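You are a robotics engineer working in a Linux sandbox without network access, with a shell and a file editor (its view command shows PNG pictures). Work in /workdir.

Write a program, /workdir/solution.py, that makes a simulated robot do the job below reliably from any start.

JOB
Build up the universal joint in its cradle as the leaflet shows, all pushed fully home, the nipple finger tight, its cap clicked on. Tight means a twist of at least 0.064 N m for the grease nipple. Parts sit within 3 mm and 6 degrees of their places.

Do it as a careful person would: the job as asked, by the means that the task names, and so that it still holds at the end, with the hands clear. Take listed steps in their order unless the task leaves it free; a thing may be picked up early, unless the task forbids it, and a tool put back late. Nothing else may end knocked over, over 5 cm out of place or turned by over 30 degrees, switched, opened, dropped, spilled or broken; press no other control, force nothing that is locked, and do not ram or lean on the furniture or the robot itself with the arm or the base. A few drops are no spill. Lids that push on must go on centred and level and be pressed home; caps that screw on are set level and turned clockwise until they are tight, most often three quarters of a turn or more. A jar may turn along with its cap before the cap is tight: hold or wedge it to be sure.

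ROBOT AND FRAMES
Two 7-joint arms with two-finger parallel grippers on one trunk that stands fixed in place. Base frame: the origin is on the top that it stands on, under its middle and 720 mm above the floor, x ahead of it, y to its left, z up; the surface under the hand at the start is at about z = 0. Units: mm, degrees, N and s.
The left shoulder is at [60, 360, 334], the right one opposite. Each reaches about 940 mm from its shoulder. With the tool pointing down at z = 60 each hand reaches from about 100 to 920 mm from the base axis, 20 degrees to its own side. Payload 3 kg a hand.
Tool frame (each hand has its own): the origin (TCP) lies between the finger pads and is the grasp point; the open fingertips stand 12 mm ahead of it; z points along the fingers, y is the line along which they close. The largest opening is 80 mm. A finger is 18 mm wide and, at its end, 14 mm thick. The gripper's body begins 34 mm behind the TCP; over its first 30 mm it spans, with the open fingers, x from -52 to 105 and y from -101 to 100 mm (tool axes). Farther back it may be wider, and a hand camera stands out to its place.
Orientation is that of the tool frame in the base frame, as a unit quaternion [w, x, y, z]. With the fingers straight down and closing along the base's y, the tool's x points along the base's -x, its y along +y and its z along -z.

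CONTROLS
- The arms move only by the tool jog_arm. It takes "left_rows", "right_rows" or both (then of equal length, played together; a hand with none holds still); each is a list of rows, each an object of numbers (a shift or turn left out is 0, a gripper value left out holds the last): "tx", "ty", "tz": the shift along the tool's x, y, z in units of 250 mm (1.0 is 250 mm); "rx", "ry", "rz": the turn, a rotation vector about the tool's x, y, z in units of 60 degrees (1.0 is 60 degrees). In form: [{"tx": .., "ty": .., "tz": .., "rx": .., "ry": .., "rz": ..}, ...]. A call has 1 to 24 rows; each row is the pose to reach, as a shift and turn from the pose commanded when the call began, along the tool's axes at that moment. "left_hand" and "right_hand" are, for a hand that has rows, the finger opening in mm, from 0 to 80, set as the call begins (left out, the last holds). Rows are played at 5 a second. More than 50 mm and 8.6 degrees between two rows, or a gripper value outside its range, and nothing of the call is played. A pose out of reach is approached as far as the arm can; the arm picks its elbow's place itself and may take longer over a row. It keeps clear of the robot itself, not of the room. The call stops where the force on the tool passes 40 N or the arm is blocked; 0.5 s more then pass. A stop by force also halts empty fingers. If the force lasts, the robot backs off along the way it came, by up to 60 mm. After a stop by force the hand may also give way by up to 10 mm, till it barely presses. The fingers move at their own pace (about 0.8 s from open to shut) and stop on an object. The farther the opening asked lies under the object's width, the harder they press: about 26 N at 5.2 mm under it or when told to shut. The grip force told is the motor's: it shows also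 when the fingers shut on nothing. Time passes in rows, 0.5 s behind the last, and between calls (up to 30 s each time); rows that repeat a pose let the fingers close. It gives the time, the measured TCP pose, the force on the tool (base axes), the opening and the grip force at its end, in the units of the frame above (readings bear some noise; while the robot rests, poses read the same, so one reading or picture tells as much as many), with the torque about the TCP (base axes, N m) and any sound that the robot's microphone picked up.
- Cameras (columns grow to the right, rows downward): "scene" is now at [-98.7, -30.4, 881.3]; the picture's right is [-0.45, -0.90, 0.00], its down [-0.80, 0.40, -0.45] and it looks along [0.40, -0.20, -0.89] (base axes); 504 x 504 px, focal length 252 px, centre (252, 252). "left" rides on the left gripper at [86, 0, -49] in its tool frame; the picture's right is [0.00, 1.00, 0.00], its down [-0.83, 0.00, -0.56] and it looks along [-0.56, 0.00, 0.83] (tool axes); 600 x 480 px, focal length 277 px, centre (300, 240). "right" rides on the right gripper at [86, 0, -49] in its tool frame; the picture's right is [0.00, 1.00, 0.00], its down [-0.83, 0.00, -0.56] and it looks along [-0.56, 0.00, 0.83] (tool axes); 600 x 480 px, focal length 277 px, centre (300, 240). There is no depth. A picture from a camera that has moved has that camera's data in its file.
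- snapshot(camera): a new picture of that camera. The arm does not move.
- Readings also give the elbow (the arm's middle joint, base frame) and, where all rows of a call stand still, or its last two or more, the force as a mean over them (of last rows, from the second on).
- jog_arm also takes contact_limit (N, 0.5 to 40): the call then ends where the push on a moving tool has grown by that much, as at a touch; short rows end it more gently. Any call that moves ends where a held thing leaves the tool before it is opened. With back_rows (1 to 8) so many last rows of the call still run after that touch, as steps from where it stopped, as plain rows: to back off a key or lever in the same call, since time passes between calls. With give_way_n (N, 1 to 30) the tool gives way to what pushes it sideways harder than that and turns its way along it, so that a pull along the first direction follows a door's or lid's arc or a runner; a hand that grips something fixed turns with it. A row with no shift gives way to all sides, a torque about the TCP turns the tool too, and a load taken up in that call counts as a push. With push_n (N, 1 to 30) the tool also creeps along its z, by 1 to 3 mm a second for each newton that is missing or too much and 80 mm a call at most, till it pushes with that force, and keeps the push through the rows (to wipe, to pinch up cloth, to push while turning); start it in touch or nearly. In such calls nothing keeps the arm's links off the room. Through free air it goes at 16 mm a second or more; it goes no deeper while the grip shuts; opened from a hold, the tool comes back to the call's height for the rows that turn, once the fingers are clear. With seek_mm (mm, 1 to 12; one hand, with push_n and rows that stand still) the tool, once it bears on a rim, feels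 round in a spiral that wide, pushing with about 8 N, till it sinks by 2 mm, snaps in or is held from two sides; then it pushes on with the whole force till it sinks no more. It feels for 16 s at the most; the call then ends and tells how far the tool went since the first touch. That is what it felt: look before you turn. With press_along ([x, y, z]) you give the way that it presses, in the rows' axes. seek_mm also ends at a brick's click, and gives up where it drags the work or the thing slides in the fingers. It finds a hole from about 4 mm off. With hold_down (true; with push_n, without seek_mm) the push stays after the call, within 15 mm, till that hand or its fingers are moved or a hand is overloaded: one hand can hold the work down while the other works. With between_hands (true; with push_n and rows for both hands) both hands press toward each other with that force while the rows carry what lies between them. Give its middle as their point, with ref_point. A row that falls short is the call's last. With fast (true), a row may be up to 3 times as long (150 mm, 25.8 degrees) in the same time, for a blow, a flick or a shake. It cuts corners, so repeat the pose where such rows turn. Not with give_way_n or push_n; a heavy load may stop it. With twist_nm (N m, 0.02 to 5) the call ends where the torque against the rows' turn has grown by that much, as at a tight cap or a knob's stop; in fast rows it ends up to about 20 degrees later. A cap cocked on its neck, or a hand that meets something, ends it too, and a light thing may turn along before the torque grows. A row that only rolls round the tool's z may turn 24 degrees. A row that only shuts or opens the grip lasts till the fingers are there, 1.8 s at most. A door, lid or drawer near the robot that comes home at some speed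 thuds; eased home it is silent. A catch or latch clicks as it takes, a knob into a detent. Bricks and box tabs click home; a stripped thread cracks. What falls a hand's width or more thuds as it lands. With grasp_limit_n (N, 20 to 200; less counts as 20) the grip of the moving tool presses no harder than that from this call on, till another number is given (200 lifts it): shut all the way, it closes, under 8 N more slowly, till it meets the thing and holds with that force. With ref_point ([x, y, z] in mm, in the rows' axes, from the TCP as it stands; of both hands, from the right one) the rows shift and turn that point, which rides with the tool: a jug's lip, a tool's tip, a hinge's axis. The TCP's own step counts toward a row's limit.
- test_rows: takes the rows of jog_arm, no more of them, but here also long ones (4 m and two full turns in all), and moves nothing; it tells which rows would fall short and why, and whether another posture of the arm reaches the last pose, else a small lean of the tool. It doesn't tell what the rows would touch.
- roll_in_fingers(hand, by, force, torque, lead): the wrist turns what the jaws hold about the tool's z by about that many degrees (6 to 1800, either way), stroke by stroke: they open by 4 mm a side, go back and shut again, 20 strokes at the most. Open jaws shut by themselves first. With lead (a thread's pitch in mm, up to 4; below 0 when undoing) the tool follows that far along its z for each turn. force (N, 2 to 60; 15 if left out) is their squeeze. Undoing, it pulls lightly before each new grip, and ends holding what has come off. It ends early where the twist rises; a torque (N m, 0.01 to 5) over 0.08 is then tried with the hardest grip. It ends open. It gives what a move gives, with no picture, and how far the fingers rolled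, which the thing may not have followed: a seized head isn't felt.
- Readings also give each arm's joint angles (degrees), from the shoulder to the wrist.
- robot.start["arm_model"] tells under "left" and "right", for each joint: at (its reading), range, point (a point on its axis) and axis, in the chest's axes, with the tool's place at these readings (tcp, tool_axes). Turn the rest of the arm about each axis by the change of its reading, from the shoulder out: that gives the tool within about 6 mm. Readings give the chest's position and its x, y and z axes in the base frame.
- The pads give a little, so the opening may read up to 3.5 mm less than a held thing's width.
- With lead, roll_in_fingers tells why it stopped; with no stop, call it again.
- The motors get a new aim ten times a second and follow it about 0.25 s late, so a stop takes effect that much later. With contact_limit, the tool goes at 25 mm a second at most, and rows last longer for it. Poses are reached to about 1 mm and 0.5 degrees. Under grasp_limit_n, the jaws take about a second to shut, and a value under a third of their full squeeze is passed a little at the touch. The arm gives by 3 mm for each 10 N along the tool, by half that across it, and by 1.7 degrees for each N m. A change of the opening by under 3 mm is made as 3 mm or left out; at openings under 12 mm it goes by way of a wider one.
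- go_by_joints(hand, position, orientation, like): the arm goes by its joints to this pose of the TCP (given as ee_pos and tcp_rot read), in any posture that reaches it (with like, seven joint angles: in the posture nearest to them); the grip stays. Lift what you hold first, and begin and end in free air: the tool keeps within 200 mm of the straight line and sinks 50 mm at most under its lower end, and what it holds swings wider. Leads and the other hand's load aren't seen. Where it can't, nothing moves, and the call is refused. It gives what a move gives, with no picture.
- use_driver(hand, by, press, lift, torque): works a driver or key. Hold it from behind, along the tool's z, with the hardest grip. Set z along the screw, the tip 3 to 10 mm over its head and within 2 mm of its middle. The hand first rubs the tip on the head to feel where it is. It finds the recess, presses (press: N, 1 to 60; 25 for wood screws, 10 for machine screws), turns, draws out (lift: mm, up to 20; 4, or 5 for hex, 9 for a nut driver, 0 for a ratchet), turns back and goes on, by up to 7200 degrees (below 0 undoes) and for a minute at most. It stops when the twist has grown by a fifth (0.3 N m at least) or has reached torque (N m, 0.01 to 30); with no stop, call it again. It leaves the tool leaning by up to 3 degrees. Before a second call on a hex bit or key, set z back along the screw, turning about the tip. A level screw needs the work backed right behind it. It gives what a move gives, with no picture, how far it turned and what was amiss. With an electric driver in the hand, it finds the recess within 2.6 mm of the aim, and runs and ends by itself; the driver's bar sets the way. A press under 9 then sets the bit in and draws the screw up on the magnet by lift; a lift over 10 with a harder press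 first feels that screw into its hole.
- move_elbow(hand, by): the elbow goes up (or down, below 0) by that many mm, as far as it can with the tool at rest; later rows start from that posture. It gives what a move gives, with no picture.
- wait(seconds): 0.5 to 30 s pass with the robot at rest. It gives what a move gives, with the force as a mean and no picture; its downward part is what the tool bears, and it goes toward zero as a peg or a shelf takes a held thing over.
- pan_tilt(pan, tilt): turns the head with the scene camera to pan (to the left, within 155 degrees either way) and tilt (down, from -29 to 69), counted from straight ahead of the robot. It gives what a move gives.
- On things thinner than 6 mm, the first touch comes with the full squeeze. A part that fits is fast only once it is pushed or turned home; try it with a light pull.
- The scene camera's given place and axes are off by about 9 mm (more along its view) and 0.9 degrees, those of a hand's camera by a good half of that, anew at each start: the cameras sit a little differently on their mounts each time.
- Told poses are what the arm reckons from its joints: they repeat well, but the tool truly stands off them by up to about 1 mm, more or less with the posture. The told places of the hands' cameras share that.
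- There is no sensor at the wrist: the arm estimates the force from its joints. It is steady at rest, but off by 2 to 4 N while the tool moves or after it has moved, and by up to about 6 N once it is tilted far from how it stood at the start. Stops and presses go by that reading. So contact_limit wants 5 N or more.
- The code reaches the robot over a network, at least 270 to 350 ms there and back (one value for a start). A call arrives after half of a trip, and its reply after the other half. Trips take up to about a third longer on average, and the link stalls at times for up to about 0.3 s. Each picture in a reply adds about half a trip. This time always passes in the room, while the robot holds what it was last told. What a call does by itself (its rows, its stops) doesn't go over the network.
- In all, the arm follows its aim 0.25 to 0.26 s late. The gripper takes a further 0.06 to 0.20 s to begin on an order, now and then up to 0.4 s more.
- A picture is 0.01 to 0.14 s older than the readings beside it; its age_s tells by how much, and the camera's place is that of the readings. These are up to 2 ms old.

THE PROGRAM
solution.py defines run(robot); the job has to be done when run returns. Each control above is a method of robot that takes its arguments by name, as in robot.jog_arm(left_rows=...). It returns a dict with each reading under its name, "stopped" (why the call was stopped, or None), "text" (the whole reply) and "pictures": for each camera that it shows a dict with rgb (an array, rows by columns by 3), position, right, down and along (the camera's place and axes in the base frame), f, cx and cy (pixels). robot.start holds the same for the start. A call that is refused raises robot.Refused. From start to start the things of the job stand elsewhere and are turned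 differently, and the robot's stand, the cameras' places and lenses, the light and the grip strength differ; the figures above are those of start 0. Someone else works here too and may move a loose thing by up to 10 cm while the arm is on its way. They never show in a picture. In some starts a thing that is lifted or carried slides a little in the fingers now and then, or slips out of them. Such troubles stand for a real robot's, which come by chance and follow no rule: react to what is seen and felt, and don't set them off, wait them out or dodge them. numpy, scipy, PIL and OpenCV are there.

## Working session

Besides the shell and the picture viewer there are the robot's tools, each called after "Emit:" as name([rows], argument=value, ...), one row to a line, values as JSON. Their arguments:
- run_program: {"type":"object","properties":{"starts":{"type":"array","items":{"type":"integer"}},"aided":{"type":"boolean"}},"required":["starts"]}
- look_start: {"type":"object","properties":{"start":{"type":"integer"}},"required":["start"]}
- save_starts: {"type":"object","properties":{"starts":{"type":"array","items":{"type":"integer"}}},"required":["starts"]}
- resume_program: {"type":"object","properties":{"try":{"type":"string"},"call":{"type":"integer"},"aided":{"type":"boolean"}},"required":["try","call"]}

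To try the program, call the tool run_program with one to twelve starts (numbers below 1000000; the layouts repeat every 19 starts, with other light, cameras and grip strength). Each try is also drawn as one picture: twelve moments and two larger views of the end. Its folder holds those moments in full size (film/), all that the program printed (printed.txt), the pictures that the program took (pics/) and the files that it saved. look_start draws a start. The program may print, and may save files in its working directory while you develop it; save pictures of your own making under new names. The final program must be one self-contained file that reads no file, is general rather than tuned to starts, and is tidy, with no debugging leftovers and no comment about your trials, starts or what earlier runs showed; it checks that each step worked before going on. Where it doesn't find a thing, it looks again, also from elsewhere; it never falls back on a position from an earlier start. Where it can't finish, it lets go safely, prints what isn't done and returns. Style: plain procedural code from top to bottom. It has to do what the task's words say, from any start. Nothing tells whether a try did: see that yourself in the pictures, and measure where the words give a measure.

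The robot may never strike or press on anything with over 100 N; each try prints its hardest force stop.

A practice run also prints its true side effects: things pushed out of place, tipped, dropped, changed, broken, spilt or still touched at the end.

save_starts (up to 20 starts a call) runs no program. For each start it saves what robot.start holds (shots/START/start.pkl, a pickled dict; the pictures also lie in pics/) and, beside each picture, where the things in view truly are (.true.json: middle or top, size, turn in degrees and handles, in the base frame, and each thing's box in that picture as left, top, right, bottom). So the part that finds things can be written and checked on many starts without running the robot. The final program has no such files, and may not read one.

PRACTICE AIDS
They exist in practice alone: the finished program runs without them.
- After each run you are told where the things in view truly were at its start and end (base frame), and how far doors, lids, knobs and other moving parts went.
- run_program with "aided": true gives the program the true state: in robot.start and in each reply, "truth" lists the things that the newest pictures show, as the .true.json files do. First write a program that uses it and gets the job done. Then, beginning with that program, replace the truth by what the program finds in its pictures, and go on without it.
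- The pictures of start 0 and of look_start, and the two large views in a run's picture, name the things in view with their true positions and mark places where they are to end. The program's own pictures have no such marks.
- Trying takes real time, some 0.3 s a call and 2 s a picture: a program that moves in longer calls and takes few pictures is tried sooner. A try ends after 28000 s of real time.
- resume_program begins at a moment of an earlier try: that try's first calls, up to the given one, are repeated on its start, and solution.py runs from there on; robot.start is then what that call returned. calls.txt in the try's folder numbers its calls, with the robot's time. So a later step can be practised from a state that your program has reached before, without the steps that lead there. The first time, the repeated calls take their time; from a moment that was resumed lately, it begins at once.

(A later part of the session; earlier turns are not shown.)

Emit:
run_program(starts=[21,23,34,19,22,26,28,29,30,32,33,35], aided=true)

```text
start 21: the program ran to its end; ended at 981 s after 455 calls; force stops 0; side effects: none; picture: runs/025_start21/film.png
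truly, at the start (base frame, mm): 
truly, at the end (base frame, mm): dust ring middle [318.0, -224.0, 94.0], turned -1.0 degrees; rubber seal middle [318.0, -218.0, 94.0], turned -1.0 degrees; needle cup middle [207.0, -237.0, 29.0], turned 83.0 degrees; dust ring middle [351.0, -259.0, 94.0], turned -91.0 degrees; rubber seal middle [356.0, -259.0, 94.0], turned -91.0 degrees; needle cup middle [373.0, -259.0, 94.0], turned 89.0 degrees; dust ring middle [317.0, -292.0, 94.0], turned 179.0 degrees; rubber seal middle [317.0, -299.0, 94.0], turned 179.0 degrees; needle cup middle [318.0, -202.0, 94.0], turned -1.0 degrees; dust ring middle [245.0, -258.0, 27.0], turned 94.0 degrees; rubber seal middle [238.0, -248.0, 28.0], turned 90.0 degrees; needle cup middle [323.0, -361.0, 29.0], turned -175.0 degrees; grease nipple middle [317.0, -258.0, 117.0], turned 150.0 degrees; dust cap middle [317.0, -258.0, 127.0], turned 121.0 degrees; wing nut middle [300.0, 241.0, 157.0], turned -90.0 degrees; copper washer middle [300.0, 241.0, 143.0], turned -90.0 degrees
 at [ 303.5 -332.6  256.9] z [ 0.28 -0.48 -0.83] x [ 0.41 -0.72  0.56]
   goq l 958.0 [303.6, -332.7, 256.7] e [0.1, -0.1, -0.2, 0.3] F [-0.8, 0.6, -0.4] op 20.4 0.1 J [89, 27, -20, 108, 3, 14, -168] 2  
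   lost view 108
       dust ring [318.0, -224.0, 94.0] -1.0 90
       dust ring [351.0, -259.0, 94.0] -91.0 90
       dust ring [317.0, -292.0, 94.0] 179.0 90
       dust ring [245.0, -258.0, 27.0] 94.0 37
   begin left merit 0.96 at [ 307.  -202.6  256.7] z [ 0.28 -0.48 -0.83] x [ 0.41 -0.72  0.56]
   goq l 962.0 [307.6, -202.9, 257.4] e [0.6, -0.3, 0.7, 0.4] F [0.7, -0.6, 1.1] op 20.4 0.1 J [69, 8, -5, 134, -21, 4, -155] 2  
   lost view 109
       dust ring [318.0, -224.0, 94.0] -1.0 90
       dust ring [351.0, -259.0, 94.0] -91.0 90
       dust ring [317.0, -292.0, 94.0] 179.0 90
       dust ring [245.0, -258.0, 27.0] 94.0 37
   begin left merit 0.98 at [310.5 -72.7 256.5] z [ 0.28 -0.48 -0.83] x [ 0.41 -0.72  0.56]
   goq l 965.6 [310.7, -72.8, 256.9] e [0.2, -0.1, 0.4, 0.4] F [1.6, 1.2, 0.8] op 20.4 0.1 J [66, -8, -7, 156, -5, -1, -177] 5  
   lost view 110
       dust ring [318.0, -224.0, 94.0] -1.0 90
       dust ring [351.0, -259.0, 94.0] -91.0 90
       dust ring [317.0, -292.0, 94.0] 179.0 90
       dust ring [245.0, -258.0, 27.0] 94.0 37
   begin left merit 0.95 at [ 288.4 -208.6  194.3] z [ 0.28 -0.48 -0.83] x [ 0.41 -0.72  0.56]
   goq l 969.2 [287.8, -208.5, 194.7] e [-0.6, 0.1, 0.4, 0.3] F [0.3, 1.4, 0.8] op 20.4 0.0 J [88, 17, -21, 135, -9, -4, -161] 6  
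   cross v111 [ 317.06 -258.56   93.15] [-0.08  0.01 -1.11] 0.82
   seated v111 cup [-0. -1. -0.] 55.9 tilt 0.5      support 0.45 contrast 1.00
   cross v111 [ 317.05 -258.57   93.16] [-0.08  0.01 -1.11] 0.82
   seated v111 cup [1. 0. 0.] 55.3 tilt 1.2      support 0.98 contrast 1.00
   cross v111 [ 317.05 -258.57   93.17] [-0.08  0.01 -1.11] 0.82
   seated v111 cup [0. 1. 0.] 55.83 tilt 0.1      support 0.87 contrast 1.00
   goq l 974.8 [461.8, -85.3, 244.5] e [0.2, 0.6, -0.0, 0.2] F [-0.1, -1.0, -1.1] op 20.4 0.0 J [64, 8, -16, 132, -6, 16, -123] 0  
   goq l 976.7 [561.2, 91.7, 303.8] e [-0.4, 0.5, 0.0, 0.1] F [0.6, 0.0, -0.2] op 20.4 0.1 J [54, -2, -26, 130, -5, 35, -85] 15  
   goq l 978.8 [572.4, 280.9, 368.3] e [-0.3, 0.1, 0.2, 0.2] F [-0.6, 1.1, -0.7] op 20.4 0.1 J [15, -11, -6, 128, -2, 55, -47] 0  
   goq l 980.9 [502.9, 438.5, 432.6] e [0.0, 0.5, 0.1, 0.3] F [-0.2, 0.6, -0.4] op 20.4 0.0 J [-10, -20, -1, 125, 0, 75, -10] 0  
The universal joint is built up.
END 980.9 calls 455

start 23: the program ran to its end; ended at 1065 s after 490 calls; force stops 0; side effects: none; picture: runs/025_start23/film.png
truly, at the start (base frame, mm): 
truly, at the end (base frame, mm): dust ring middle [319.0, -275.0, 94.0], turned -2.0 degrees; rubber seal middle [319.0, -269.0, 94.0], turned -2.0 degrees; needle cup middle [262.0, -307.0, 94.0], turned 88.0 degrees; dust ring middle [351.0, -309.0, 94.0], turned -92.0 degrees; rubber seal middle [357.0, -309.0, 94.0], turned -92.0 degrees; needle cup middle [374.0, -310.0, 94.0], turned -91.0 degrees; dust ring middle [317.0, -342.0, 94.0], turned 178.0 degrees; rubber seal middle [279.0, -307.0, 94.0], turned 88.0 degrees; needle cup middle [319.0, -253.0, 94.0], turned -2.0 degrees; dust ring middle [284.0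, -308.0, 94.0], turned 88.0 degrees; rubber seal middle [317.0, -348.0, 94.0], turned 178.0 degrees; needle cup middle [317.0, -406.0, 29.0], turned -152.0 degrees; grease nipple middle [318.0, -308.0, 117.0], turned 28.0 degrees; dust cap middle [318.0, -308.0, 127.0], turned 4.0 degrees; ball stud middle [544.0, 462.0, 16.0], turned to -0.0 degrees (shut 0.0, open 22.0); ball joint middle [580.0, 447.0, 14.0], turned 122.0 degrees
truly, parts that move: ball stud turns from 0 (shut) to 22 (open) degrees: -0 at the start, -0 to -0 on the way, -0 at the end
8, 59, 5, 56, -5, 66, -19] 0  
   cross v109 [ 319.2  -308.33   93.86] [-0.04 -0.18 -1.24] 0.73
   jog l 1036.7 [317.5, -380.1, 97.3] e [-0.1, -0.2, -0.1, 0.2] F [-1.0, 1.5, -0.4] op 26.0 0.0 J [68, 62, 5, 56, -5, 62, -19]   
   jog l 1040.5 [317.9, -359.2, 97.7] e [-0.2, -2.6, 0.3, 0.2] F [0.1, -1.8, -2.3] op 26.0 0.0 J [67, 56, 5, 67, -5, 57, -19]   stopped in row 15 (left hand): the force on the tool changed by as muc
   pushed to 39.28 [ 0.1 -1.8 -2.3]
   jog l 1042.8 [318.1, -363.2, 156.6] e [0.3, -0.0, -0.8, 0.3] F [-0.5, 0.3, -1.8] op 26.0 0.1 J [67, 52, 6, 66, -5, 62, -19]   
   cross v110 [ 319.53 -308.4    93.62] [ 0.07 -0.16 -1.45] 0.8
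   seated v110 seal [-0. -1. -0.] 38.12 tilt 0.5      support 1.00 contrast 0.50
   begin right merit 0.98 at [ 365.2 -281.3  205.1] z [-0.48 -0.28 -0.83] x [-0.72 -0.41  0.56]
   goq l 1047.6 [517.2, -192.8, 262.2] e [0.7, 0.7, -0.1, 0.3] F [-1.1, 0.3, -1.4] op 26.0 0.1 J [47, 34, 5, 80, -4, 65, -16] 0  
   goq l 1049.2 [614.0, 35.6, 347.5] e [0.1, 0.8, 0.3, 0.2] F [-1.4, 1.0, -0.9] op 26.0 0.0 J [28, 16, 3, 95, -3, 69, -14] 0  
   goq l 1050.7 [601.1, 264.0, 405.3] e [-0.2, 1.5, 0.0, 0.3] F [-0.1, -0.1, -1.1] op 26.0 0.0 J [16, -2, -6, 110, -1, 72, -12] 7  
   goq l 1053.2 [503.6, 437.7, 432.2] e [0.7, -0.3, -0.4, 0.3] F [-0.9, 0.6, 0.6] op 26.0 0.1 J [-9, -20, -1, 125, 0, 75, -10] 0  
   goq r 1054.8 [398.8, -270.0, 432.7] e [0.1, -0.6, -0.1, 0.4] F [-0.2, -1.8, 0.1] op 23.6 0.1 J [12, -26, 4, 128, -3, 95, -4] 0  
   goq r 1056.3 [365.0, -281.4, 205.2] e [-0.2, -0.1, 0.1, 0.1] F [-0.7, -2.8, 0.0] op 23.6 0.1 J [13, -8, 5, 146, -6, 75, -9] 3  
   cross v111 [ 317.82 -309.09   93.56] [-0.02  0.03 -1.57] 0.79
   seated v111 cup [-1. -0. -0.] 55.46 tilt 0.3      support 0.88 contrast 1.00
   cross v111 [ 317.84 -309.08   93.5 ] [-0.01  0.03 -1.56] 0.8
   seated v111 seal [-0. -1. -0.] 38.61 tilt 0.3      support 0.99 contrast 0.55
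   cross v111 [ 317.84 -309.08   93.48] [-0.01  0.03 -1.57] 0.8
   seated v111 cup [1. 0. 0.] 55.55 tilt 0.5      support 0.88 contrast 1.00
   cross v111 [ 317.83 -309.07   93.44] [-0.01  0.03 -1.57] 0.8
   seated v111 cup [0. 1. 0.] 55.42 tilt 0.6      support 0.78 contrast 1.00
   goq r 1062.9 [399.7, -271.0, 433.3] e [0.6, -0.3, 0.2, 0.2] F [0.0, -2.7, 0.3] op 23.6 0.1 J [14, -26, 3, 128, -3, 95, -4] 0  
   goq r 1064.4 [288.5, -298.6, 645.9] e [0.5, 0.4, -0.0, 0.3] F [0.7, -2.1, 0.0] op 23.6 0.0 J [14, -45, 0, 110, 0, 115, 0] 0  
The universal joint is built up.
END 1064.4 calls 490

start 34: the program ran to its end; ended at 827 s after 391 calls; force stops 0; side effects: none; picture: runs/025_start34/film.png
truly, at the start (base frame, mm): dust ring middle [255.0, -137.0, 33.0], turned -90.0 degrees; rubber seal middle [255.0, -57.0, 33.0], turned -90.0 degrees; needle cup middle [265.0, -435.0, 34.0], turned -90.0 degrees; dust ring middle [313.0, -137.0, 33.0], turned -90.0 degrees; rubber seal middle [313.0, -57.0, 33.0], turned -90.0 degrees; needle cup middle [265.0, -515.0, 34.0], turned -90.0 degrees; dust ring middle [371.0, -137.0, 33.0], turned -90.0 degrees; rubber seal middle [371.0, -57.0, 33.0], turned -90.0 degrees; needle cup middle [350.0, -435.0, 34.0], turned -90.0 degrees; dust ring middle [429.0, -137.0, 33.0], turned -90.0 degrees; rubber seal middle [429.0, -57.0, 33.0], turned -90.0 degrees; needle cup middle [350.0, -515.0, 34.0], turned -90.0 degrees; grease nipple middle [435.0, -436.0, 33.0], turned -90.0 degrees; dust cap middle [397.0, -324.0, 22.0], turned -99.0 degrees; lorry joint cross middle [330.0, -286.0, 94.0], turned -90.0 degrees; new filter element middle [420.0, 66.0, 50.0], turned -90.0 degrees
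truly, at the end (base frame, mm): dust ring middle [330.0, -252.0, 94.0], turned 1.0 degrees; rubber seal middle [255.0, -57.0, 33.0], turned -90.0 degrees; needle cup middle [274.0, -286.0, 94.0], turned 90.0 degrees; dust ring middle [363.0, -285.0, 94.0], turned -89.0 degrees; rubber seal middle [313.0, -57.0, 33.0], turned -90.0 degrees; needle cup middle [329.0, -231.0, 94.0], turned 0.0 degrees; dust ring middle [330.0, -319.0, 94.0], turned -179.0 degrees; rubber seal middle [371.0, -57.0, 33.0], turned -91.0 degrees; needle cup middle [385.0, -285.0, 94.0], turned -90.0 degrees; dust ring middle [296.0, -286.0, 94.0], turned 91.0 degrees; rubber seal middle [291.0, -286.0, 94.0], turned 91.0 degrees; needle cup middle [330.0, -342.0, 94.0], turned -180.0 degrees; grease nipple middle [330.0, -286.0, 117.0], turned 153.0 degrees; dust cap middle [330.0, -286.0, 127.0], turned -65.0 degrees; wing nut middle [350.0, 241.0, 157.0], turned -90.0 degrees; copper washer middle [350.0, 241.0, 143.0], turned -90.0 degrees
.9] e [-0.9, -0.3, 0.4, 0.2] F [-2.7, 0.6, 0.2] op 12.8 36.8 J [55, 7, -53, 137, 17, 86, 7]   
STEP cap [0. 0. 1.] [0. 0. 1.] right 798.8 calls 377
   begin right merit 0.66 at [ 340.8 -282.4  150. ] z [-0.71 -0.2  -0.67] x [-0.65 -0.18  0.74]
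   goq r 800.6 [362.8, -281.4, 184.9] e [0.1, 0.2, -0.0, 0.3] F [-0.9, -1.3, 1.0] op 12.8 37.4 J [37, 10, -27, 134, 9, 92, 7] 1  
   goq r 802.0 [369.3, -274.0, 176.5] e [0.1, 0.3, -0.5, 0.2] F [-2.2, -1.0, 0.6] op 12.8 36.8 J [30, 7, -15, 136, 1, 85, -1] 0  
   held v89 cap [-3.98 -0.06 -3.2 ] [ 0.  15.1  0. ] SLID 0.84
   cross v89 [ 328.84 -286.3    93.97] [-0.03  0.    0.59] 0.86
   jog r 806.9 [333.2, -285.1, 152.7] e [0.1, -0.0, 0.0, 0.1] F [-0.9, -1.5, 1.3] op 12.8 37.4 J [30, -6, -15, 154, -2, 65, 1]   
   cross v90 [ 329.02 -286.02   93.73] [-0.   -0.13  0.55] 0.81
   held v90 cap [-0.03 -0.01 -0.04] [ 0.  -0.2  0. ]  0.77
   jog r 813.5 [333.8, -284.3, 137.9] e [0.7, 0.6, 4.5, 0.4] F [-0.9, -0.8, 2.7] op 12.8 37.0 J [30, -4, -15, 154, -1, 62, 0]  {'heard': 'snap'} stopped in row 21 (right hand): the force on the tool changed by as mu
   taken to 32.53 snap
   jog r 816.3 [364.5, -275.7, 189.0] e [-0.8, -0.2, 0.8, 0.4] F [-1.6, -0.5, 0.9] op 23.8 0.1 J [30, -6, -14, 147, -1, 72, 1]   
   cross v91 [ 329.18 -286.02   93.72] [-0.   -0.03  0.6 ] 0.84
   seated v91 cap [0. 0. 1.] 34.23 tilt 0.4      support 0.87 contrast 1.00
   begin right merit 0.97 at [ 357.9 -235.   184.7] z [-0.28 -0.48 -0.83] x [-0.41 -0.72  0.56]
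   goq r 819.7 [357.7, -235.5, 185.0] e [-0.2, -0.5, 0.3, 0.1] F [0.2, -2.4, 1.5] op 23.8 0.1 J [24, -6, 7, 149, -16, 69, -19] 0  
   cross v92 [ 329.14 -286.37   93.79] [-0.04  0.03  0.58] 0.81
   seated v92 cup [-1. -0. -0.] 55.46 tilt 0.3      support 0.85 contrast 1.00
   cross v92 [ 329.15 -286.37   93.71] [-0.04  0.02  0.59] 0.81
   seated v92 cup [-0. -1. -0.] 55.71 tilt 0.4      support 0.77 contrast 1.00
   cross v92 [ 329.15 -286.37   93.67] [-0.04  0.02  0.59] 0.81
   seated v92 cup [1. 0. 0.] 54.93 tilt 0.6      support 0.82 contrast 1.00
   cross v92 [ 329.09 -286.38   93.52] [-0.03  0.04  0.59] 0.81
   seated v92 cup [0. 1. 0.] 55.05 tilt 0.4      support 0.83 contrast 1.00
   goq r 824.9 [402.2, -246.5, 423.8] e [-0.1, -0.3, 0.5, 0.3] F [-1.3, -0.7, 0.4] op 23.8 0.1 J [19, -26, 4, 130, -8, 92, -10] 0  
   goq r 826.4 [288.2, -298.5, 646.3] e [0.1, 0.3, 0.4, 0.2] F [-0.6, -0.6, 0.6] op 23.8 0.1 J [14, -45, 0, 110, 0, 115, -1] 0  
The universal joint is built up.
END 826.4 calls 391

start 19: the program ran to its end; ended at 864 s after 385 calls; force stops 0; side effects: none; picture: runs/025_start19/film.png
truly, at the start (base frame, mm): dust ring middle [205.0, -37.0, 33.0], turned -90.0 degrees; rubber seal middle [205.0, 43.0, 33.0], turned -90.0 degrees; needle cup middle [215.0, -335.0, 34.0], turned -90.0 degrees; rubber seal middle [263.0, 43.0, 33.0], turned -90.0 degrees; needle cup middle [215.0, -415.0, 34.0], turned -90.0 degrees; dust ring middle [321.0, -37.0, 33.0], turned -90.0 degrees; rubber seal middle [321.0, 43.0, 33.0], turned -90.0 degrees; needle cup middle [300.0, -335.0, 34.0], turned -90.0 degrees; dust ring middle [379.0, -37.0, 33.0], turned -90.0 degrees; needle cup middle [300.0, -415.0, 34.0], turned -90.0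 degrees; grease nipple middle [385.0, -336.0, 33.0], turned -90.0 degrees; dust cap middle [422.0, -434.0, 22.0], turned 57.0 degrees; leaflet middle [773.0, 29.0, 133.0], turned -94.0 degrees; lorry joint cross middle [280.0, -186.0, 94.0], turned -90.0 degrees; pebble middle [605.0, 34.0, 4.0], turned -71.0 degrees; pebble middle [600.0, -27.0, 5.0], turned 53.0 degrees
truly, at the end (base frame, mm): dust ring middle [280.0, -152.0, 94.0], turned -1.0 degrees; rubber seal middle [281.0, -147.0, 94.0], turned -1.0 degrees; needle cup middle [281.0, -130.0, 94.0], turned -1.0 degrees; dust ring middle [313.0, -186.0, 94.0], turned -91.0 degrees; rubber seal middle [319.0, -187.0, 94.0], turned -91.0 degrees; needle cup middle [335.0, -187.0, 94.0], turned -91.0 degrees; dust ring middle [246.0, -185.0, 94.0], turned 89.0 degrees; rubber seal middle [279.0, -225.0, 94.0], turned 179.0 degrees; needle cup middle [224.0, -185.0, 94.0], turned 89.0 degrees; dust ring middle [279.0, -220.0, 94.0], turned 179.0 degrees; rubber seal middle [241.0, -185.0, 94.0], turned 89.0 degrees; needle cup middle [279.0, -242.0, 94.0], turned 179.0 degrees; grease nipple middle [280.0, -186.0, 117.0], turned 60.0 degrees; dust cap middle [280.0, -186.0, 127.0], turned 86.0 degrees; wing nut middle [300.0, 341.0, 157.0], turned -90.0 degrees; copper washer middle [300.0, 341.0, 143.0], turned -90.0 degrees
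e [-0.4, 0.2, -0.2, 0.3] F [-0.9, 0.7, -1.5] op 12.9 37.0 J [14, 4, -12, 146, -38, 60, -29]   
STEP cap [0. 0. 1.] [0. 0. 1.] right 832.5 calls 371
   begin right merit 0.69 at [ 281.  -180.6  150.1] z [-0.01 -0.64 -0.77] x [-0.02 -0.77  0.64]
   goq r 834.9 [498.0, -232.2, 253.3] e [0.0, -0.7, -0.8, 0.1] F [0.2, -0.6, -0.4] op 12.9 36.7 J [24, -5, 0, 137, -30, 59, -29] 3  
   goq r 837.2 [282.4, -155.6, 180.5] e [0.9, -0.6, -0.3, 0.2] F [-0.5, 1.8, -1.3] op 12.9 36.8 J [39, -7, 16, 151, -21, 71, -21] 0  
   held v93 cap [ 0.17 -0.01  0.47] [ 0.  -0.4  0. ]  0.68
   cross v93 [ 280.16 -186.48   92.91] [ 0.01  0.04 -1.16] 0.85
   jog r 841.8 [280.5, -179.9, 150.2] e [0.2, 0.2, 0.3, 0.4] F [-1.2, 0.1, 0.5] op 12.9 36.7 J [37, -5, 15, 156, -24, 65, -20]   
   cross v94 [ 280.01 -186.37   92.87] [ 0.02  0.04 -1.19] 0.81
   held v94 cap [-0.32 -0.04  0.26] [ 0.  -0.2  0. ]  0.86
   jog r 848.3 [280.5, -180.2, 137.6] e [0.4, -0.2, 6.4, 0.4] F [-1.1, 0.3, 1.8] op 12.9 37.0 J [37, -2, 15, 155, -25, 64, -18]  {'heard': 'snap'} stopped in row 20 (right hand): the force on the tool changed by as mu
   taken to 34.44 snap
   jog r 851.2 [280.7, -141.2, 183.5] e [-0.7, -0.1, 0.4, 0.3] F [0.4, 0.8, -0.7] op 23.8 0.1 J [39, -5, 18, 149, -20, 73, -20]   
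   cross v95 [ 279.99 -186.72   92.76] [ 0.01  0.02 -1.17] 0.86
   seated v95 cap [0. 0. 1.] 33.34 tilt 0.3      support 0.60 contrast 1.00
   begin right merit 0.98 at [ 306.8 -134.4  189.7] z [-0.28 -0.48 -0.83] x [-0.41 -0.72  0.56]
   goq r 855.2 [307.6, -134.4, 189.4] e [0.8, 0.0, -0.3, 0.2] F [-0.2, 0.1, 0.3] op 23.8 0.0 J [34, -3, 13, 144, -7, 73, -9] 11  
   cross v96 [ 280.03 -186.3    92.82] [-0.02  0.05 -1.26] 0.84
   seated v96 cup [-0. -1. -0.] 55.41 tilt 0.4      support 0.82 contrast 1.00
   cross v96 [ 280.03 -186.31   92.85] [-0.02  0.05 -1.27] 0.83
   seated v96 cup [-1. -0. -0.] 55.52 tilt 0.6      support 0.80 contrast 1.00
   cross v96 [ 280.05 -186.31   92.77] [-0.02  0.03 -1.26] 0.83
   seated v96 cup [1. 0. 0.] 55.62 tilt 0.5      support 0.93 contrast 1.00
   cross v96 [ 280.06 -186.31   92.81] [-0.02  0.03 -1.27] 0.84
   seated v96 cup [0. 1. 0.] 55.67 tilt 0.7      support 0.81 contrast 1.00
   goq r 862.4 [379.9, -184.9, 429.1] e [0.1, -0.1, 0.8, 0.4] F [0.0, 1.2, 0.0] op 23.8 0.0 J [25, -24, 5, 127, -4, 94, -5] 1  
   goq r 864.2 [288.3, -298.9, 646.1] e [0.5, -0.1, 0.2, 0.3] F [0.0, 0.2, 0.2] op 23.8 0.0 J [16, -45, -1, 110, 0, 115, 1] 1  
The universal joint is built up.
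END 864.2 calls 385

start 22: the program ran to its end; ended at 844 s after 363 calls; force stops 1, the hardest at 40 N; side effects: none; picture: runs/025_start22/film.png
truly, at the start (base frame, mm): 
truly, at the end (base frame, mm): dust ring middle [330.0, -152.0, 94.0], turned -1.0 degrees; rubber seal middle [369.0, -186.0, 94.0], turned -91.0 degrees; needle cup middle [274.0, -185.0, 94.0], turned 89.0 degrees; dust ring middle [329.0, -219.0, 94.0], turned 179.0 degrees; rubber seal middle [329.0, -225.0, 94.0], turned 179.0 degrees; needle cup middle [385.0, -187.0, 94.0], turned -91.0 degrees; dust ring middle [363.0, -186.0, 94.0], turned -91.0 degrees; rubber seal middle [330.0, -147.0, 94.0], turned -1.0 degrees; needle cup middle [330.0, -130.0, 94.0], turned -1.0 degrees; dust ring middle [296.0, -186.0, 94.0], turned 89.0 degrees; rubber seal middle [291.0, -185.0, 94.0], turned 89.0 degrees; needle cup middle [329.0, -242.0, 94.0], turned -180.0 degrees; grease nipple middle [330.0, -186.0, 117.0], turned 61.0 degrees; dust cap middle [330.0, -186.0, 127.0], turned 172.0 degrees; wing nut middle [350.0, 341.0, 157.0], turned -90.0 degrees; copper washer middle [350.0, 341.0, 143.0], turned -90.0 degrees
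, 0.2, -1.1] op 12.8 37.3 J [52, 33, 7, 80, 19, 58, -131] 0  
   goq l 808.5 [353.2, -186.0, 184.6] e [0.2, 0.5, -0.1, 0.3] F [-1.1, 0.1, -0.1] op 12.8 37.3 J [50, 30, 8, 98, 18, 68, -133] 3  
   held v87 cap [0.19 0.05 0.42] [ 0.   0.1 -0. ]  0.79
   cross v87 [ 328.59 -185.69   92.27] [-0.03  0.07 -0.97] 0.79
   jog l 813.5 [335.6, -185.7, 149.2] e [0.6, 0.1, 0.2, 0.3] F [-0.3, 1.1, 0.1] op 12.8 37.0 J [50, 32, 9, 101, 18, 63, -133]   
   cross v88 [ 329.   -185.8    92.37] [-0.01  0.05 -1.01] 0.73
   held v88 cap [-0.03  0.02  0.07] [ 0.1 -0.1 -0. ]  0.73
   jog l 820.6 [337.2, -185.9, 136.6] e [1.8, -0.0, 6.4, 0.2] F [1.7, 3.0, 12.0] op 12.8 36.6 J [51, 33, 8, 101, 19, 62, -134]  {'heard': 'snap'} 
   taken to 34.4 snap
   jog l 823.9 [360.9, -186.3, 183.9] e [-0.0, 0.1, -0.6, 0.1] F [-0.9, 0.9, -1.3] op 23.8 0.1 J [49, 31, 8, 96, 18, 69, -133]   
   cross v89 [ 328.71 -185.6    92.37] [-0.01  0.06 -0.9 ] 0.83
   seated v89 cap [0. 0. 1.] 33.98 tilt 0.1      support 0.84 contrast 0.69
   begin left merit 0.96 at [ 298.2 -135.5  199.8] z [ 0.28 -0.48 -0.83] x [ 0.41 -0.72  0.56]
   goq l 828.4 [460.2, -219.3, 322.3] e [0.6, 0.2, 0.6, 0.2] F [0.3, 1.4, -2.0] op 23.8 0.0 J [61, 16, -5, 112, 7, 20, -159] 3  
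   goq l 830.4 [298.4, -135.3, 199.4] e [0.2, 0.2, -0.4, 0.2] F [0.3, 1.4, -1.4] op 23.8 0.1 J [88, 8, -22, 147, 4, -9, -177] 1  
   cross v90 [ 329.9  -185.64   92.05] [ 0.02 -0.02 -0.89] 0.85
   seated v90 cup [-1. -0. -0.] 55.36 tilt 0.4      support 0.85 contrast 1.00
   cross v90 [ 329.9  -185.64   92.04] [ 0.02 -0.02 -0.89] 0.85
   seated v90 cup [1. 0. 0.] 55.81 tilt 0.1      support 0.87 contrast 1.00
   cross v90 [ 329.89 -185.64   92.  ] [ 0.02 -0.   -0.89] 0.84
   seated v90 cup [-0. -1. -0.] 55.99 tilt 0.4      support 0.82 contrast 1.00
   cross v90 [ 329.88 -185.65   92.03] [ 0.01 -0.   -0.89] 0.84
   seated v90 cup [0. 1. 0.] 55.53 tilt 0.7      support 0.83 contrast 1.00
   goq l 837.3 [442.1, -40.6, 240.8] e [0.4, 0.7, 0.4, 0.1] F [-0.4, 0.6, -1.8] op 23.8 0.0 J [69, 1, -22, 142, 4, 12, -136] 5  
   goq l 840.1 [536.2, 105.5, 296.5] e [-0.2, -0.5, -0.2, 0.2] F [-0.4, 1.5, -1.7] op 23.8 0.0 J [43, -6, -15, 136, 1, 33, -92] 4  
   goq l 842.1 [559.2, 279.6, 362.9] e [0.2, 0.2, 0.3, 0.4] F [-0.6, 0.8, -1.7] op 23.8 0.0 J [15, -13, -6, 130, 1, 54, -51] 0  
   goq l 844.2 [502.5, 437.7, 432.3] e [-0.5, -0.3, -0.4, 0.3] F [-0.1, -0.1, -1.7] op 23.8 0.1 J [-9, -20, -1, 125, 0, 75, -10] 0  
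The universal joint is built up.
END 844.2 calls 363

start 26: the program ran to its end; ended at 836 s after 361 calls; force stops 1, the hardest at 40 N; side effects: none; picture: runs/025_start26/film.png
truly, at the start (base frame, mm): 
truly, at the end (base frame, mm): dust ring middle [330.0, -153.0, 94.0], turned -1.0 degrees; rubber seal middle [369.0, -188.0, 94.0], turned -91.0 degrees; needle cup middle [274.0, -186.0, 94.0], turned 89.0 degrees; dust ring middle [329.0, -220.0, 94.0], turned 179.0 degrees; rubber seal middle [330.0, -148.0, 94.0], turned -1.0 degrees; needle cup middle [386.0, -188.0, 94.0], turned -91.0 degrees; dust ring middle [363.0, -187.0, 94.0], turned -91.0 degrees; rubber seal middle [329.0, -226.0, 94.0], turned 179.0 degrees; needle cup middle [331.0, -131.0, 94.0], turned -1.0 degrees; dust ring middle [296.0, -186.0, 94.0], turned 89.0 degrees; rubber seal middle [291.0, -186.0, 94.0], turned 89.0 degrees; needle cup middle [329.0, -242.0, 94.0], turned 179.0 degrees; grease nipple middle [330.0, -187.0, 117.0], turned 60.0 degrees; wing nut middle [350.0, 341.0, 157.0], turned -90.0 degrees; copper washer middle [350.0, 341.0, 143.0], turned -90.0 degrees; filter cover middle [350.0, 341.0, 106.0], turned -90.0 degrees
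 0.6, 0.3] F [-2.5, -1.3, -0.4] op 0.0 20.5 J [56, -10, 8, 147, -7, 9, -169] 2  
   kit [ 333.12 -189.46   94.14] [-0.04  0.05 -0.22] []
   spot_cap [(0.138, [336.0, -192.0, 22.0], True), (0.091, [375.0, -205.0, 22.0], True), (0.082, [290.0, -204.0, 22.0], True), (0.081, [376.0, -175.0, 22.0], True), (0.081, [291.0, -177.0, 22.0], True), (0.08, [318.0, -147.0, 22.0], True)]
LOST cap [0. 0. 1.] 801.0
   begin left merit 0.96 at [ 314.4 -255.9  264.2] z [ 0.28 -0.48 -0.83] x [ 0.41 -0.72  0.56]
   goq l 811.4 [314.5, -255.0, 264.3] e [0.1, 0.9, 0.1, 0.2] F [-2.1, -0.8, 1.0] op 0.0 20.4 J [66, 15, -1, 123, -20, 9, -155] 2  
   lost view 86
       dust cap [419.0, -196.0, 22.0] -132.0 0
   begin left merit 0.98 at [ 314.9 -125.9  264.1] z [ 0.28 -0.48 -0.83] x [ 0.41 -0.72  0.56]
   goq l 815.5 [314.9, -125.5, 264.2] e [-0.0, 0.4, 0.1, 0.3] F [-1.1, 0.3, 2.3] op 0.0 20.5 J [59, -2, 2, 147, -10, 2, -169] 9  
   lost view 87
       dust cap [419.0, -196.0, 22.0] -132.0 0
   begin left merit 0.94 at [279.3 -60.8 264. ] z [ 0.56 -0.   -0.83] x [ 0.83 -0.    0.56]
   goq l 820.9 [279.7, -60.2, 264.6] e [0.4, 0.6, 0.6, 0.1] F [-0.6, -1.8, 1.3] op 0.0 20.8 J [68, -10, 2, 145, -48, 44, -75] 4  
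   lost view 88
       dust cap [419.0, -196.0, 22.0] -132.0 0
   begin left merit 0.92 at [ 267.  -186.7  202. ] z [ 0.56 -0.   -0.83] x [ 0.83 -0.    0.56]
   goq l 824.8 [266.9, -186.3, 201.7] e [-0.1, 0.4, -0.3, 0.2] F [-1.5, 0.5, 2.6] op 0.0 20.3 J [69, 15, 7, 122, -51, 47, -67] 0  
   cross v89 [ 330.18 -186.69   92.98] [ 0.01  0.02 -0.99] 0.87
   seated v89 cup [-1. -0. -0.] 55.7 tilt 0.7      support 0.82 contrast 1.00
   cross v89 [ 330.22 -186.69   92.91] [ 0.01  0.01 -1.  ] 0.87
   seated v89 cup [1. 0. 0.] 56.17 tilt 0.4      support 0.89 contrast 1.00
   cross v89 [ 330.22 -186.69   92.93] [ 0.01  0.01 -0.99] 0.87
   seated v89 cup [-0. -1. -0.] 55.47 tilt 0.5      support 0.88 contrast 1.00
   cross v89 [ 330.22 -186.68   92.91] [ 0.01  0.01 -1.  ] 0.87
   seated v89 cup [0. 1. 0.] 55.66 tilt 0.6      support 0.83 contrast 1.00
   goq l 831.1 [442.3, -52.7, 268.5] e [0.3, 0.5, 0.5, 0.3] F [-3.4, 1.4, 0.9] op 0.0 19.9 J [56, 6, -2, 123, -37, 54, -53] 7  
   goq l 833.7 [534.4, 122.2, 327.1] e [-0.1, -0.6, 0.0, 0.1] F [-0.6, 1.4, 0.9] op 0.0 20.3 J [44, -3, -11, 124, -26, 61, -38] 14  
   goq l 836.3 [502.8, 438.0, 432.2] e [0.0, 0.1, -0.2, 0.1] F [-2.0, -0.9, 1.0] op 0.0 19.7 J [-9, -20, -1, 125, 0, 75, -10] 0  
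The universal joint is built up.
END 836.3 calls 361

start 28: the program ran to its end; ended at 850 s after 391 calls; force stops 0; side effects: none; picture: runs/025_start28/film.png
truly, at the start (base frame, mm): 
truly, at the end (base frame, mm): dust ring middle [330.0, -202.0, 94.0], turned 0.0 degrees; rubber seal middle [330.0, -196.0, 94.0], turned 0.0 degrees; needle cup middle [274.0, -235.0, 94.0], turned 90.0 degrees; dust ring middle [363.0, -235.0, 94.0], turned -90.0 degrees; rubber seal middle [329.0, -274.0, 94.0], turned 180.0 degrees; needle cup middle [330.0, -180.0, 94.0], turned 0.0 degrees; dust ring middle [329.0, -269.0, 94.0], turned 180.0 degrees; rubber seal middle [369.0, -236.0, 94.0], turned -90.0 degrees; needle cup middle [329.0, -291.0, 94.0], turned 180.0 degrees; dust ring middle [296.0, -235.0, 94.0], turned 90.0 degrees; rubber seal middle [291.0, -235.0, 94.0], turned 90.0 degrees; needle cup middle [385.0, -236.0, 94.0], turned -91.0 degrees; grease nipple middle [330.0, -235.0, 117.0], turned 150.0 degrees; dust cap middle [330.0, -235.0, 127.0], turned -146.0 degrees; wing nut middle [350.0, 291.0, 157.0], turned -90.0 degrees; copper washer middle [350.0, 291.0, 143.0], turned -90.0 degrees
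9 [408.0, -353.4, 142.5] e [-0.1, 0.0, 0.7, 0.1] F [1.4, -0.4, -0.3] op 12.6 38.9 J [3, -3, -8, 152, 20, 51, 25]   
STEP cap [0. 0. 1.] [0. 0. 1.] right 821.9 calls 377
   begin right merit 0.76 at [ 335.3 -234.2  149.6] z [-0.41 -0.1  -0.91] x [-0.88 -0.23  0.42]
   goq r 823.5 [515.0, -310.8, 269.8] e [1.0, 0.7, 0.7, 0.1] F [0.2, 0.0, -1.7] op 12.6 39.0 J [1, -10, 3, 140, 11, 52, 10] 0  
   goq r 824.8 [351.3, -230.1, 185.6] e [-0.4, -0.1, -0.2, 0.2] F [1.1, 0.4, 1.2] op 12.6 38.9 J [10, -11, 12, 152, 6, 63, 3] 0  
   held v94 cap [-0.72  0.05  0.46] [-0.2  0.7 -0.1]  0.84
   cross v94 [ 329.38 -235.45   92.57] [ 0.05 -0.08 -0.56] 0.86
   jog r 829.3 [335.8, -233.7, 150.3] e [0.9, 0.4, -0.1, 0.4] F [2.8, 0.6, 2.1] op 12.6 39.0 J [11, -9, 12, 157, 6, 56, 4]   
   cross v95 [ 329.58 -235.4    92.6 ] [ 0.09 -0.1  -0.54] 0.85
   held v95 cap [-0.54 -0.08  0.43] [-0.1  0.5 -0.1]  0.85
   jog r 836.2 [335.3, -234.4, 137.4] e [0.7, -0.4, 5.3, 0.2] F [2.1, -0.1, 3.1] op 12.6 39.0 J [11, -7, 13, 158, 6, 53, 4]  {'heard': 'snap'} stopped in row 22 (right hand): the force on the tool changed by as mu
   taken to 33.28 snap
   jog r 839.0 [357.5, -227.7, 193.0] e [-1.2, 0.4, 0.7, 0.1] F [1.8, -0.3, -0.2] op 23.5 0.0 J [11, -12, 12, 152, 6, 63, 4]   
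   cross v96 [ 329.41 -235.43   92.77] [ 0.02 -0.07 -0.53] 0.87
   seated v96 cap [0. 0. 1.] 34.16 tilt 0.1      support 0.80 contrast 1.00
   begin right merit 0.96 at [ 360.4 -183.8  205.1] z [-0.28 -0.48 -0.83] x [-0.41 -0.72  0.56]
   goq r 842.5 [360.5, -183.0, 205.3] e [0.1, 0.8, 0.2, 0.4] F [0.3, 0.0, 1.5] op 23.5 0.1 J [18, -4, 19, 142, -12, 74, -17] 5  
   cross v97 [ 329.21 -235.83   92.45] [-0.    0.05 -0.53] 0.83
   seated v97 cup [-1. -0. -0.] 55.6 tilt 0.3      support 0.83 contrast 1.00
   cross v97 [ 329.22 -235.84   92.42] [-0.    0.04 -0.53] 0.83
   seated v97 cup [-0. -1. -0.] 55.58 tilt 0.0      support 0.86 contrast 1.00
   cross v97 [ 329.22 -235.83   92.39] [ 0.    0.04 -0.53] 0.83
   seated v97 cup [1. 0. 0.] 55.56 tilt 0.2      support 0.85 contrast 1.00
   cross v97 [ 329.21 -235.83   92.36] [ 0.01  0.04 -0.53] 0.83
   seated v97 cup [0. 1. 0.] 55.54 tilt 0.3      support 0.83 contrast 1.00
   goq r 847.9 [397.4, -218.7, 438.3] e [0.3, 0.1, 0.4, 0.3] F [1.2, 0.1, -0.1] op 23.5 0.1 J [17, -24, 9, 126, -6, 94, -8] 0  
   goq r 849.7 [288.3, -298.8, 646.0] e [0.2, 0.1, -0.0, 0.3] F [2.2, 1.5, -1.1] op 23.5 0.1 J [14, -45, 0, 110, 0, 115, -1] 0  
The universal joint is built up.
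END 849.7 calls 391

start 29: the program ran to its end; ended at 621 s after 333 calls; force stops 0; side effects: none; picture: runs/025_start29/film.png
truly, at the start (base frame, mm): dust ring middle [255.0, -87.0, 33.0], turned -90.0 degrees; rubber seal middle [255.0, -7.0, 33.0], turned -90.0 degrees; needle cup middle [265.0, -385.0, 34.0], turned -90.0 degrees; dust ring middle [313.0, -87.0, 33.0], turned -90.0 degrees; rubber seal middle [313.0, -7.0, 33.0], turned -90.0 degrees; needle cup middle [265.0, -465.0, 34.0], turned -90.0 degrees; dust ring middle [371.0, -87.0, 33.0], turned -90.0 degrees; rubber seal middle [371.0, -7.0, 33.0], turned -90.0 degrees; needle cup middle [350.0, -385.0, 34.0], turned -90.0 degrees; dust ring middle [429.0, -87.0, 33.0], turned -90.0 degrees; rubber seal middle [429.0, -8.0, 33.0], turned -90.0 degrees; needle cup middle [350.0, -465.0, 34.0], turned -90.0 degrees; grease nipple middle [435.0, -386.0, 33.0], turned -90.0 degrees; dust cap middle [499.0, -458.0, 7.0], turned -71.0 degrees; lorry joint cross middle [330.0, -236.0, 94.0], turned -90.0 degrees; pebble middle [650.0, -77.0, 5.0], turned 53.0 degrees
truly, at the end (base frame, mm): dust ring middle [266.0, -348.0, 32.0], turned -89.0 degrees; rubber seal middle [330.0, -200.0, 94.0], turned 0.0 degrees; needle cup middle [265.0, -385.0, 34.0], turned -89.0 degrees; dust ring middle [363.0, -236.0, 94.0], turned -90.0 degrees; rubber seal middle [313.0, -9.0, 33.0], turned -90.0 degrees; needle cup middle [265.0, -465.0, 34.0], turned -90.0 degrees; dust ring middle [330.0, -269.0, 94.0], turned -180.0 degrees; rubber seal middle [294.0, -236.0, 94.0], turned 90.0 degrees; needle cup middle [350.0, -385.0, 34.0], turned -90.0 degrees; dust ring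 middle [448.0, -120.0, 33.0], turned -117.0 degrees; rubber seal middle [330.0, -275.0, 94.0], turned -180.0 degrees; needle cup middle [350.0, -465.0, 34.0], turned -90.0 degrees; grease nipple middle [435.0, -386.0, 33.0], turned -90.0 degrees; dust cap middle [499.0, -458.0, 7.0], turned -71.0 degrees; wing nut middle [350.0, 291.0, 157.0], turned -90.0 degrees; copper washer middle [350.0, 291.0, 143.0], turned -90.0 degrees
in row 9 (left hand): the force on the tool changed by as much
   jog l 590.1 [264.8, -385.0, 122.2] e [-1.0, -0.2, 0.3, 0.2] F [0.8, -0.1, -0.8] op 49.6 0.1 J [54, 62, 36, 61, -34, 66, -92]   
STEP cup [-1. -0. -0.] None kit 590.1 calls 317
   begin left merit 0.21 at [ 263.8 -385.    37.7] z [-0.19 -0.   -0.98] x [-0.98 -0.    0.19]
   goq l 593.1 [322.4, -395.9, 150.8] e [0.1, 0.0, -0.1, 0.2] F [0.4, -0.7, 0.0] op 49.6 0.1 J [56, 61, 26, 54, -21, 64, -39] 0  
   goq l 595.3 [372.8, -410.0, 202.6] e [-0.7, -0.1, 0.5, 0.2] F [0.2, -0.5, 0.0] op 49.6 0.0 J [60, 60, 15, 48, -7, 62, 13] 0  
   goq l 597.7 [274.5, -385.2, 96.9] e [-0.6, -0.3, 0.3, 0.3] F [0.9, -1.0, 1.5] op 49.6 0.0 J [69, 63, 5, 53, 6, 67, 69] 1  
   resting v73 cup [ 264.09 -385.18   33.22] [ 0.3  -0.2  -0.14] [ 1.    0.01 -0.01]      support 0.68 contrast 1.00
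   jog l 601.6 [268.5, -385.5, 61.7] e [4.4, -0.3, 24.2, 0.2] F [-0.4, 0.3, 1.4] op 49.6 0.1 J [69, 66, 5, 53, 6, 64, 69]   stopped in row 11 (left hand): the force on the tool changed by as muc
   jog l 603.4 [279.7, -384.6, 120.2] e [-0.0, 1.0, -0.4, 0.1] F [0.8, -0.5, -0.6] op 49.6 0.0 J [68, 62, 6, 53, 6, 69, 69]   
STEP cup [-1. -0. -0.] None kit 603.4 calls 324
   begin left merit 0.73 at [ 264.2 -384.4   39.2] z [ 0.16 -0.13 -0.98] x [0.99 0.03 0.16]
   goq l 607.4 [402.3, -379.9, 153.4] e [0.5, -0.5, 0.5, 0.0] F [-0.2, -0.6, -0.4] op 49.6 0.0 J [46, 63, 36, 58, -42, 59, -25] 2  
   goq l 609.5 [253.9, -376.9, 97.5] e [-0.5, -0.2, -0.4, 0.3] F [-0.1, -1.8, 0.9] op 49.6 0.1 J [41, 67, 54, 76, -68, 60, -72] 2  
   resting v74 cup [ 263.98 -385.33   33.28] [-0.11 -0.14  0.05] [ 1.    0.01 -0.02]      support 0.75 contrast 1.00
   jog l 613.0 [259.8, -381.2, 66.6] e [-4.3, 3.3, 27.3, 0.3] F [-1.3, -0.1, 2.7] op 49.6 0.3 J [43, 70, 52, 72, -68, 58, -73]   stopped in row 9 (left hand): the force on the tool changed by as much
   jog l 614.8 [250.4, -372.8, 124.5] e [0.1, 0.9, -0.9, 0.2] F [0.0, -1.9, 0.4] op 49.6 0.1 J [40, 63, 55, 78, -65, 61, -72]   
   goq l 616.9 [547.8, -166.8, 258.1] e [0.5, 0.6, 0.1, 0.3] F [-2.5, -1.2, 1.5] op 49.6 0.1 J [22, 36, 36, 88, -44, 62, -55] 1  
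   goq l 618.6 [677.0, 165.4, 433.7] e [-0.0, 1.0, 0.5, 0.3] F [-1.9, -1.5, 1.3] op 49.6 0.0 J [3, 8, 21, 98, -25, 64, -36] 0  
   goq l 621.2 [503.7, 437.5, 432.8] e [0.9, -0.7, 0.3, 0.3] F [-1.5, -1.7, 1.0] op 49.6 0.2 J [-10, -20, 0, 125, 0, 75, -10] 0  
Not finished: a cup could not be fitted, and the steps after it are left undone.
END 621.2 calls 333

start 30: the program ran to its end; ended at 1014 s after 472 calls; force stops 0; side effects: none; picture: runs/025_start30/film.png
truly, at the start (base frame, mm): needle cup middle [215.0, -385.0, 34.0], turned -90.0 degrees; rubber seal middle [263.0, -7.0, 33.0], turned -90.0 degrees; needle cup middle [215.0, -465.0, 34.0], turned -90.0 degrees; dust ring middle [321.0, -87.0, 33.0], turned -90.0 degrees; needle cup middle [300.0, -385.0, 34.0], turned -90.0 degrees; dust ring middle [379.0, -87.0, 33.0], turned -90.0 degrees; rubber seal middle [379.0, -7.0, 33.0], turned -90.0 degrees; needle cup middle [300.0, -465.0, 34.0], turned -90.0 degrees; grease nipple middle [385.0, -386.0, 33.0], turned -90.0 degrees; dust cap middle [266.0, -324.0, 22.0], turned -54.0 degrees; pebble middle [600.0, -77.0, 5.0], turned 53.0 degrees; pebble middle [605.0, -16.0, 4.0], turned -71.0 degrees; lorry joint cross middle [280.0, -236.0, 94.0], turned -90.0 degrees; pebble middle [561.0, -247.0, 4.0], turned -13.0 degrees; leaflet middle [771.0, 6.0, 133.0], turned -97.0 degrees; flange nut middle [492.0, -275.0, 7.0], turned 0.0 degrees
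truly, at the end (base frame, mm): dust ring middle [281.0, -203.0, 94.0], turned 0.0 degrees; rubber seal middle [281.0, -197.0, 94.0], turned 0.0 degrees; needle cup middle [336.0, -237.0, 94.0], turned -91.0 degrees; dust ring middle [314.0, -236.0, 94.0], turned -90.0 degrees; rubber seal middle [320.0, -237.0, 94.0], turned -90.0 degrees; needle cup middle [224.0, -236.0, 94.0], turned 91.0 degrees; dust ring middle [280.0, -270.0, 94.0], turned 180.0 degrees; rubber seal middle [241.0, -236.0, 94.0], turned 91.0 degrees; needle cup middle [284.0, -127.0, 29.0], turned -17.0 degrees; dust ring middle [247.0, -236.0, 94.0], turned 90.0 degrees; rubber seal middle [280.0, -276.0, 94.0], turned 179.0 degrees; needle cup middle [280.0, -293.0, 94.0], turned 180.0 degrees; grease nipple middle [280.0, -236.0, 117.0], turned 121.0 degrees; dust cap middle [280.0, -236.0, 127.0], turned 3.0 degrees; wing nut middle [300.0, 291.0, 157.0], turned -90.0 degrees; copper washer middle [300.0, 291.0, 143.0], turned -90.0 degrees
truly, parts that move: ball stud turns from 0 (shut) to 22 (open) degrees: -0 at the start, -0 to -0 on the way, -0 at the end
.6, 137.4] e [-0.5, -0.2, 0.2, 0.3] F [1.3, 0.7, 0.4] op 0.0 18.2 J [62, 20, 5, 124, -3, 36, -21] 1  
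   cross v106 [ 280.87 -235.53   93.69] [ 0.03  0.02 -0.03] 0.86
   jog l 987.2 [281.0, -164.1, 96.7] e [0.1, -0.2, -0.5, 0.2] F [0.0, -0.5, -0.2] op 25.9 0.1 J [62, 25, 5, 123, -4, 32, -20]   
   jog l 991.3 [280.8, -185.6, 96.8] e [-0.1, 1.6, -0.4, 0.1] F [-0.3, 7.0, 1.2] op 25.9 0.0 J [63, 27, 5, 119, -4, 34, -19]   
   pushed to 38.32 [-0.3  7.   1.2]
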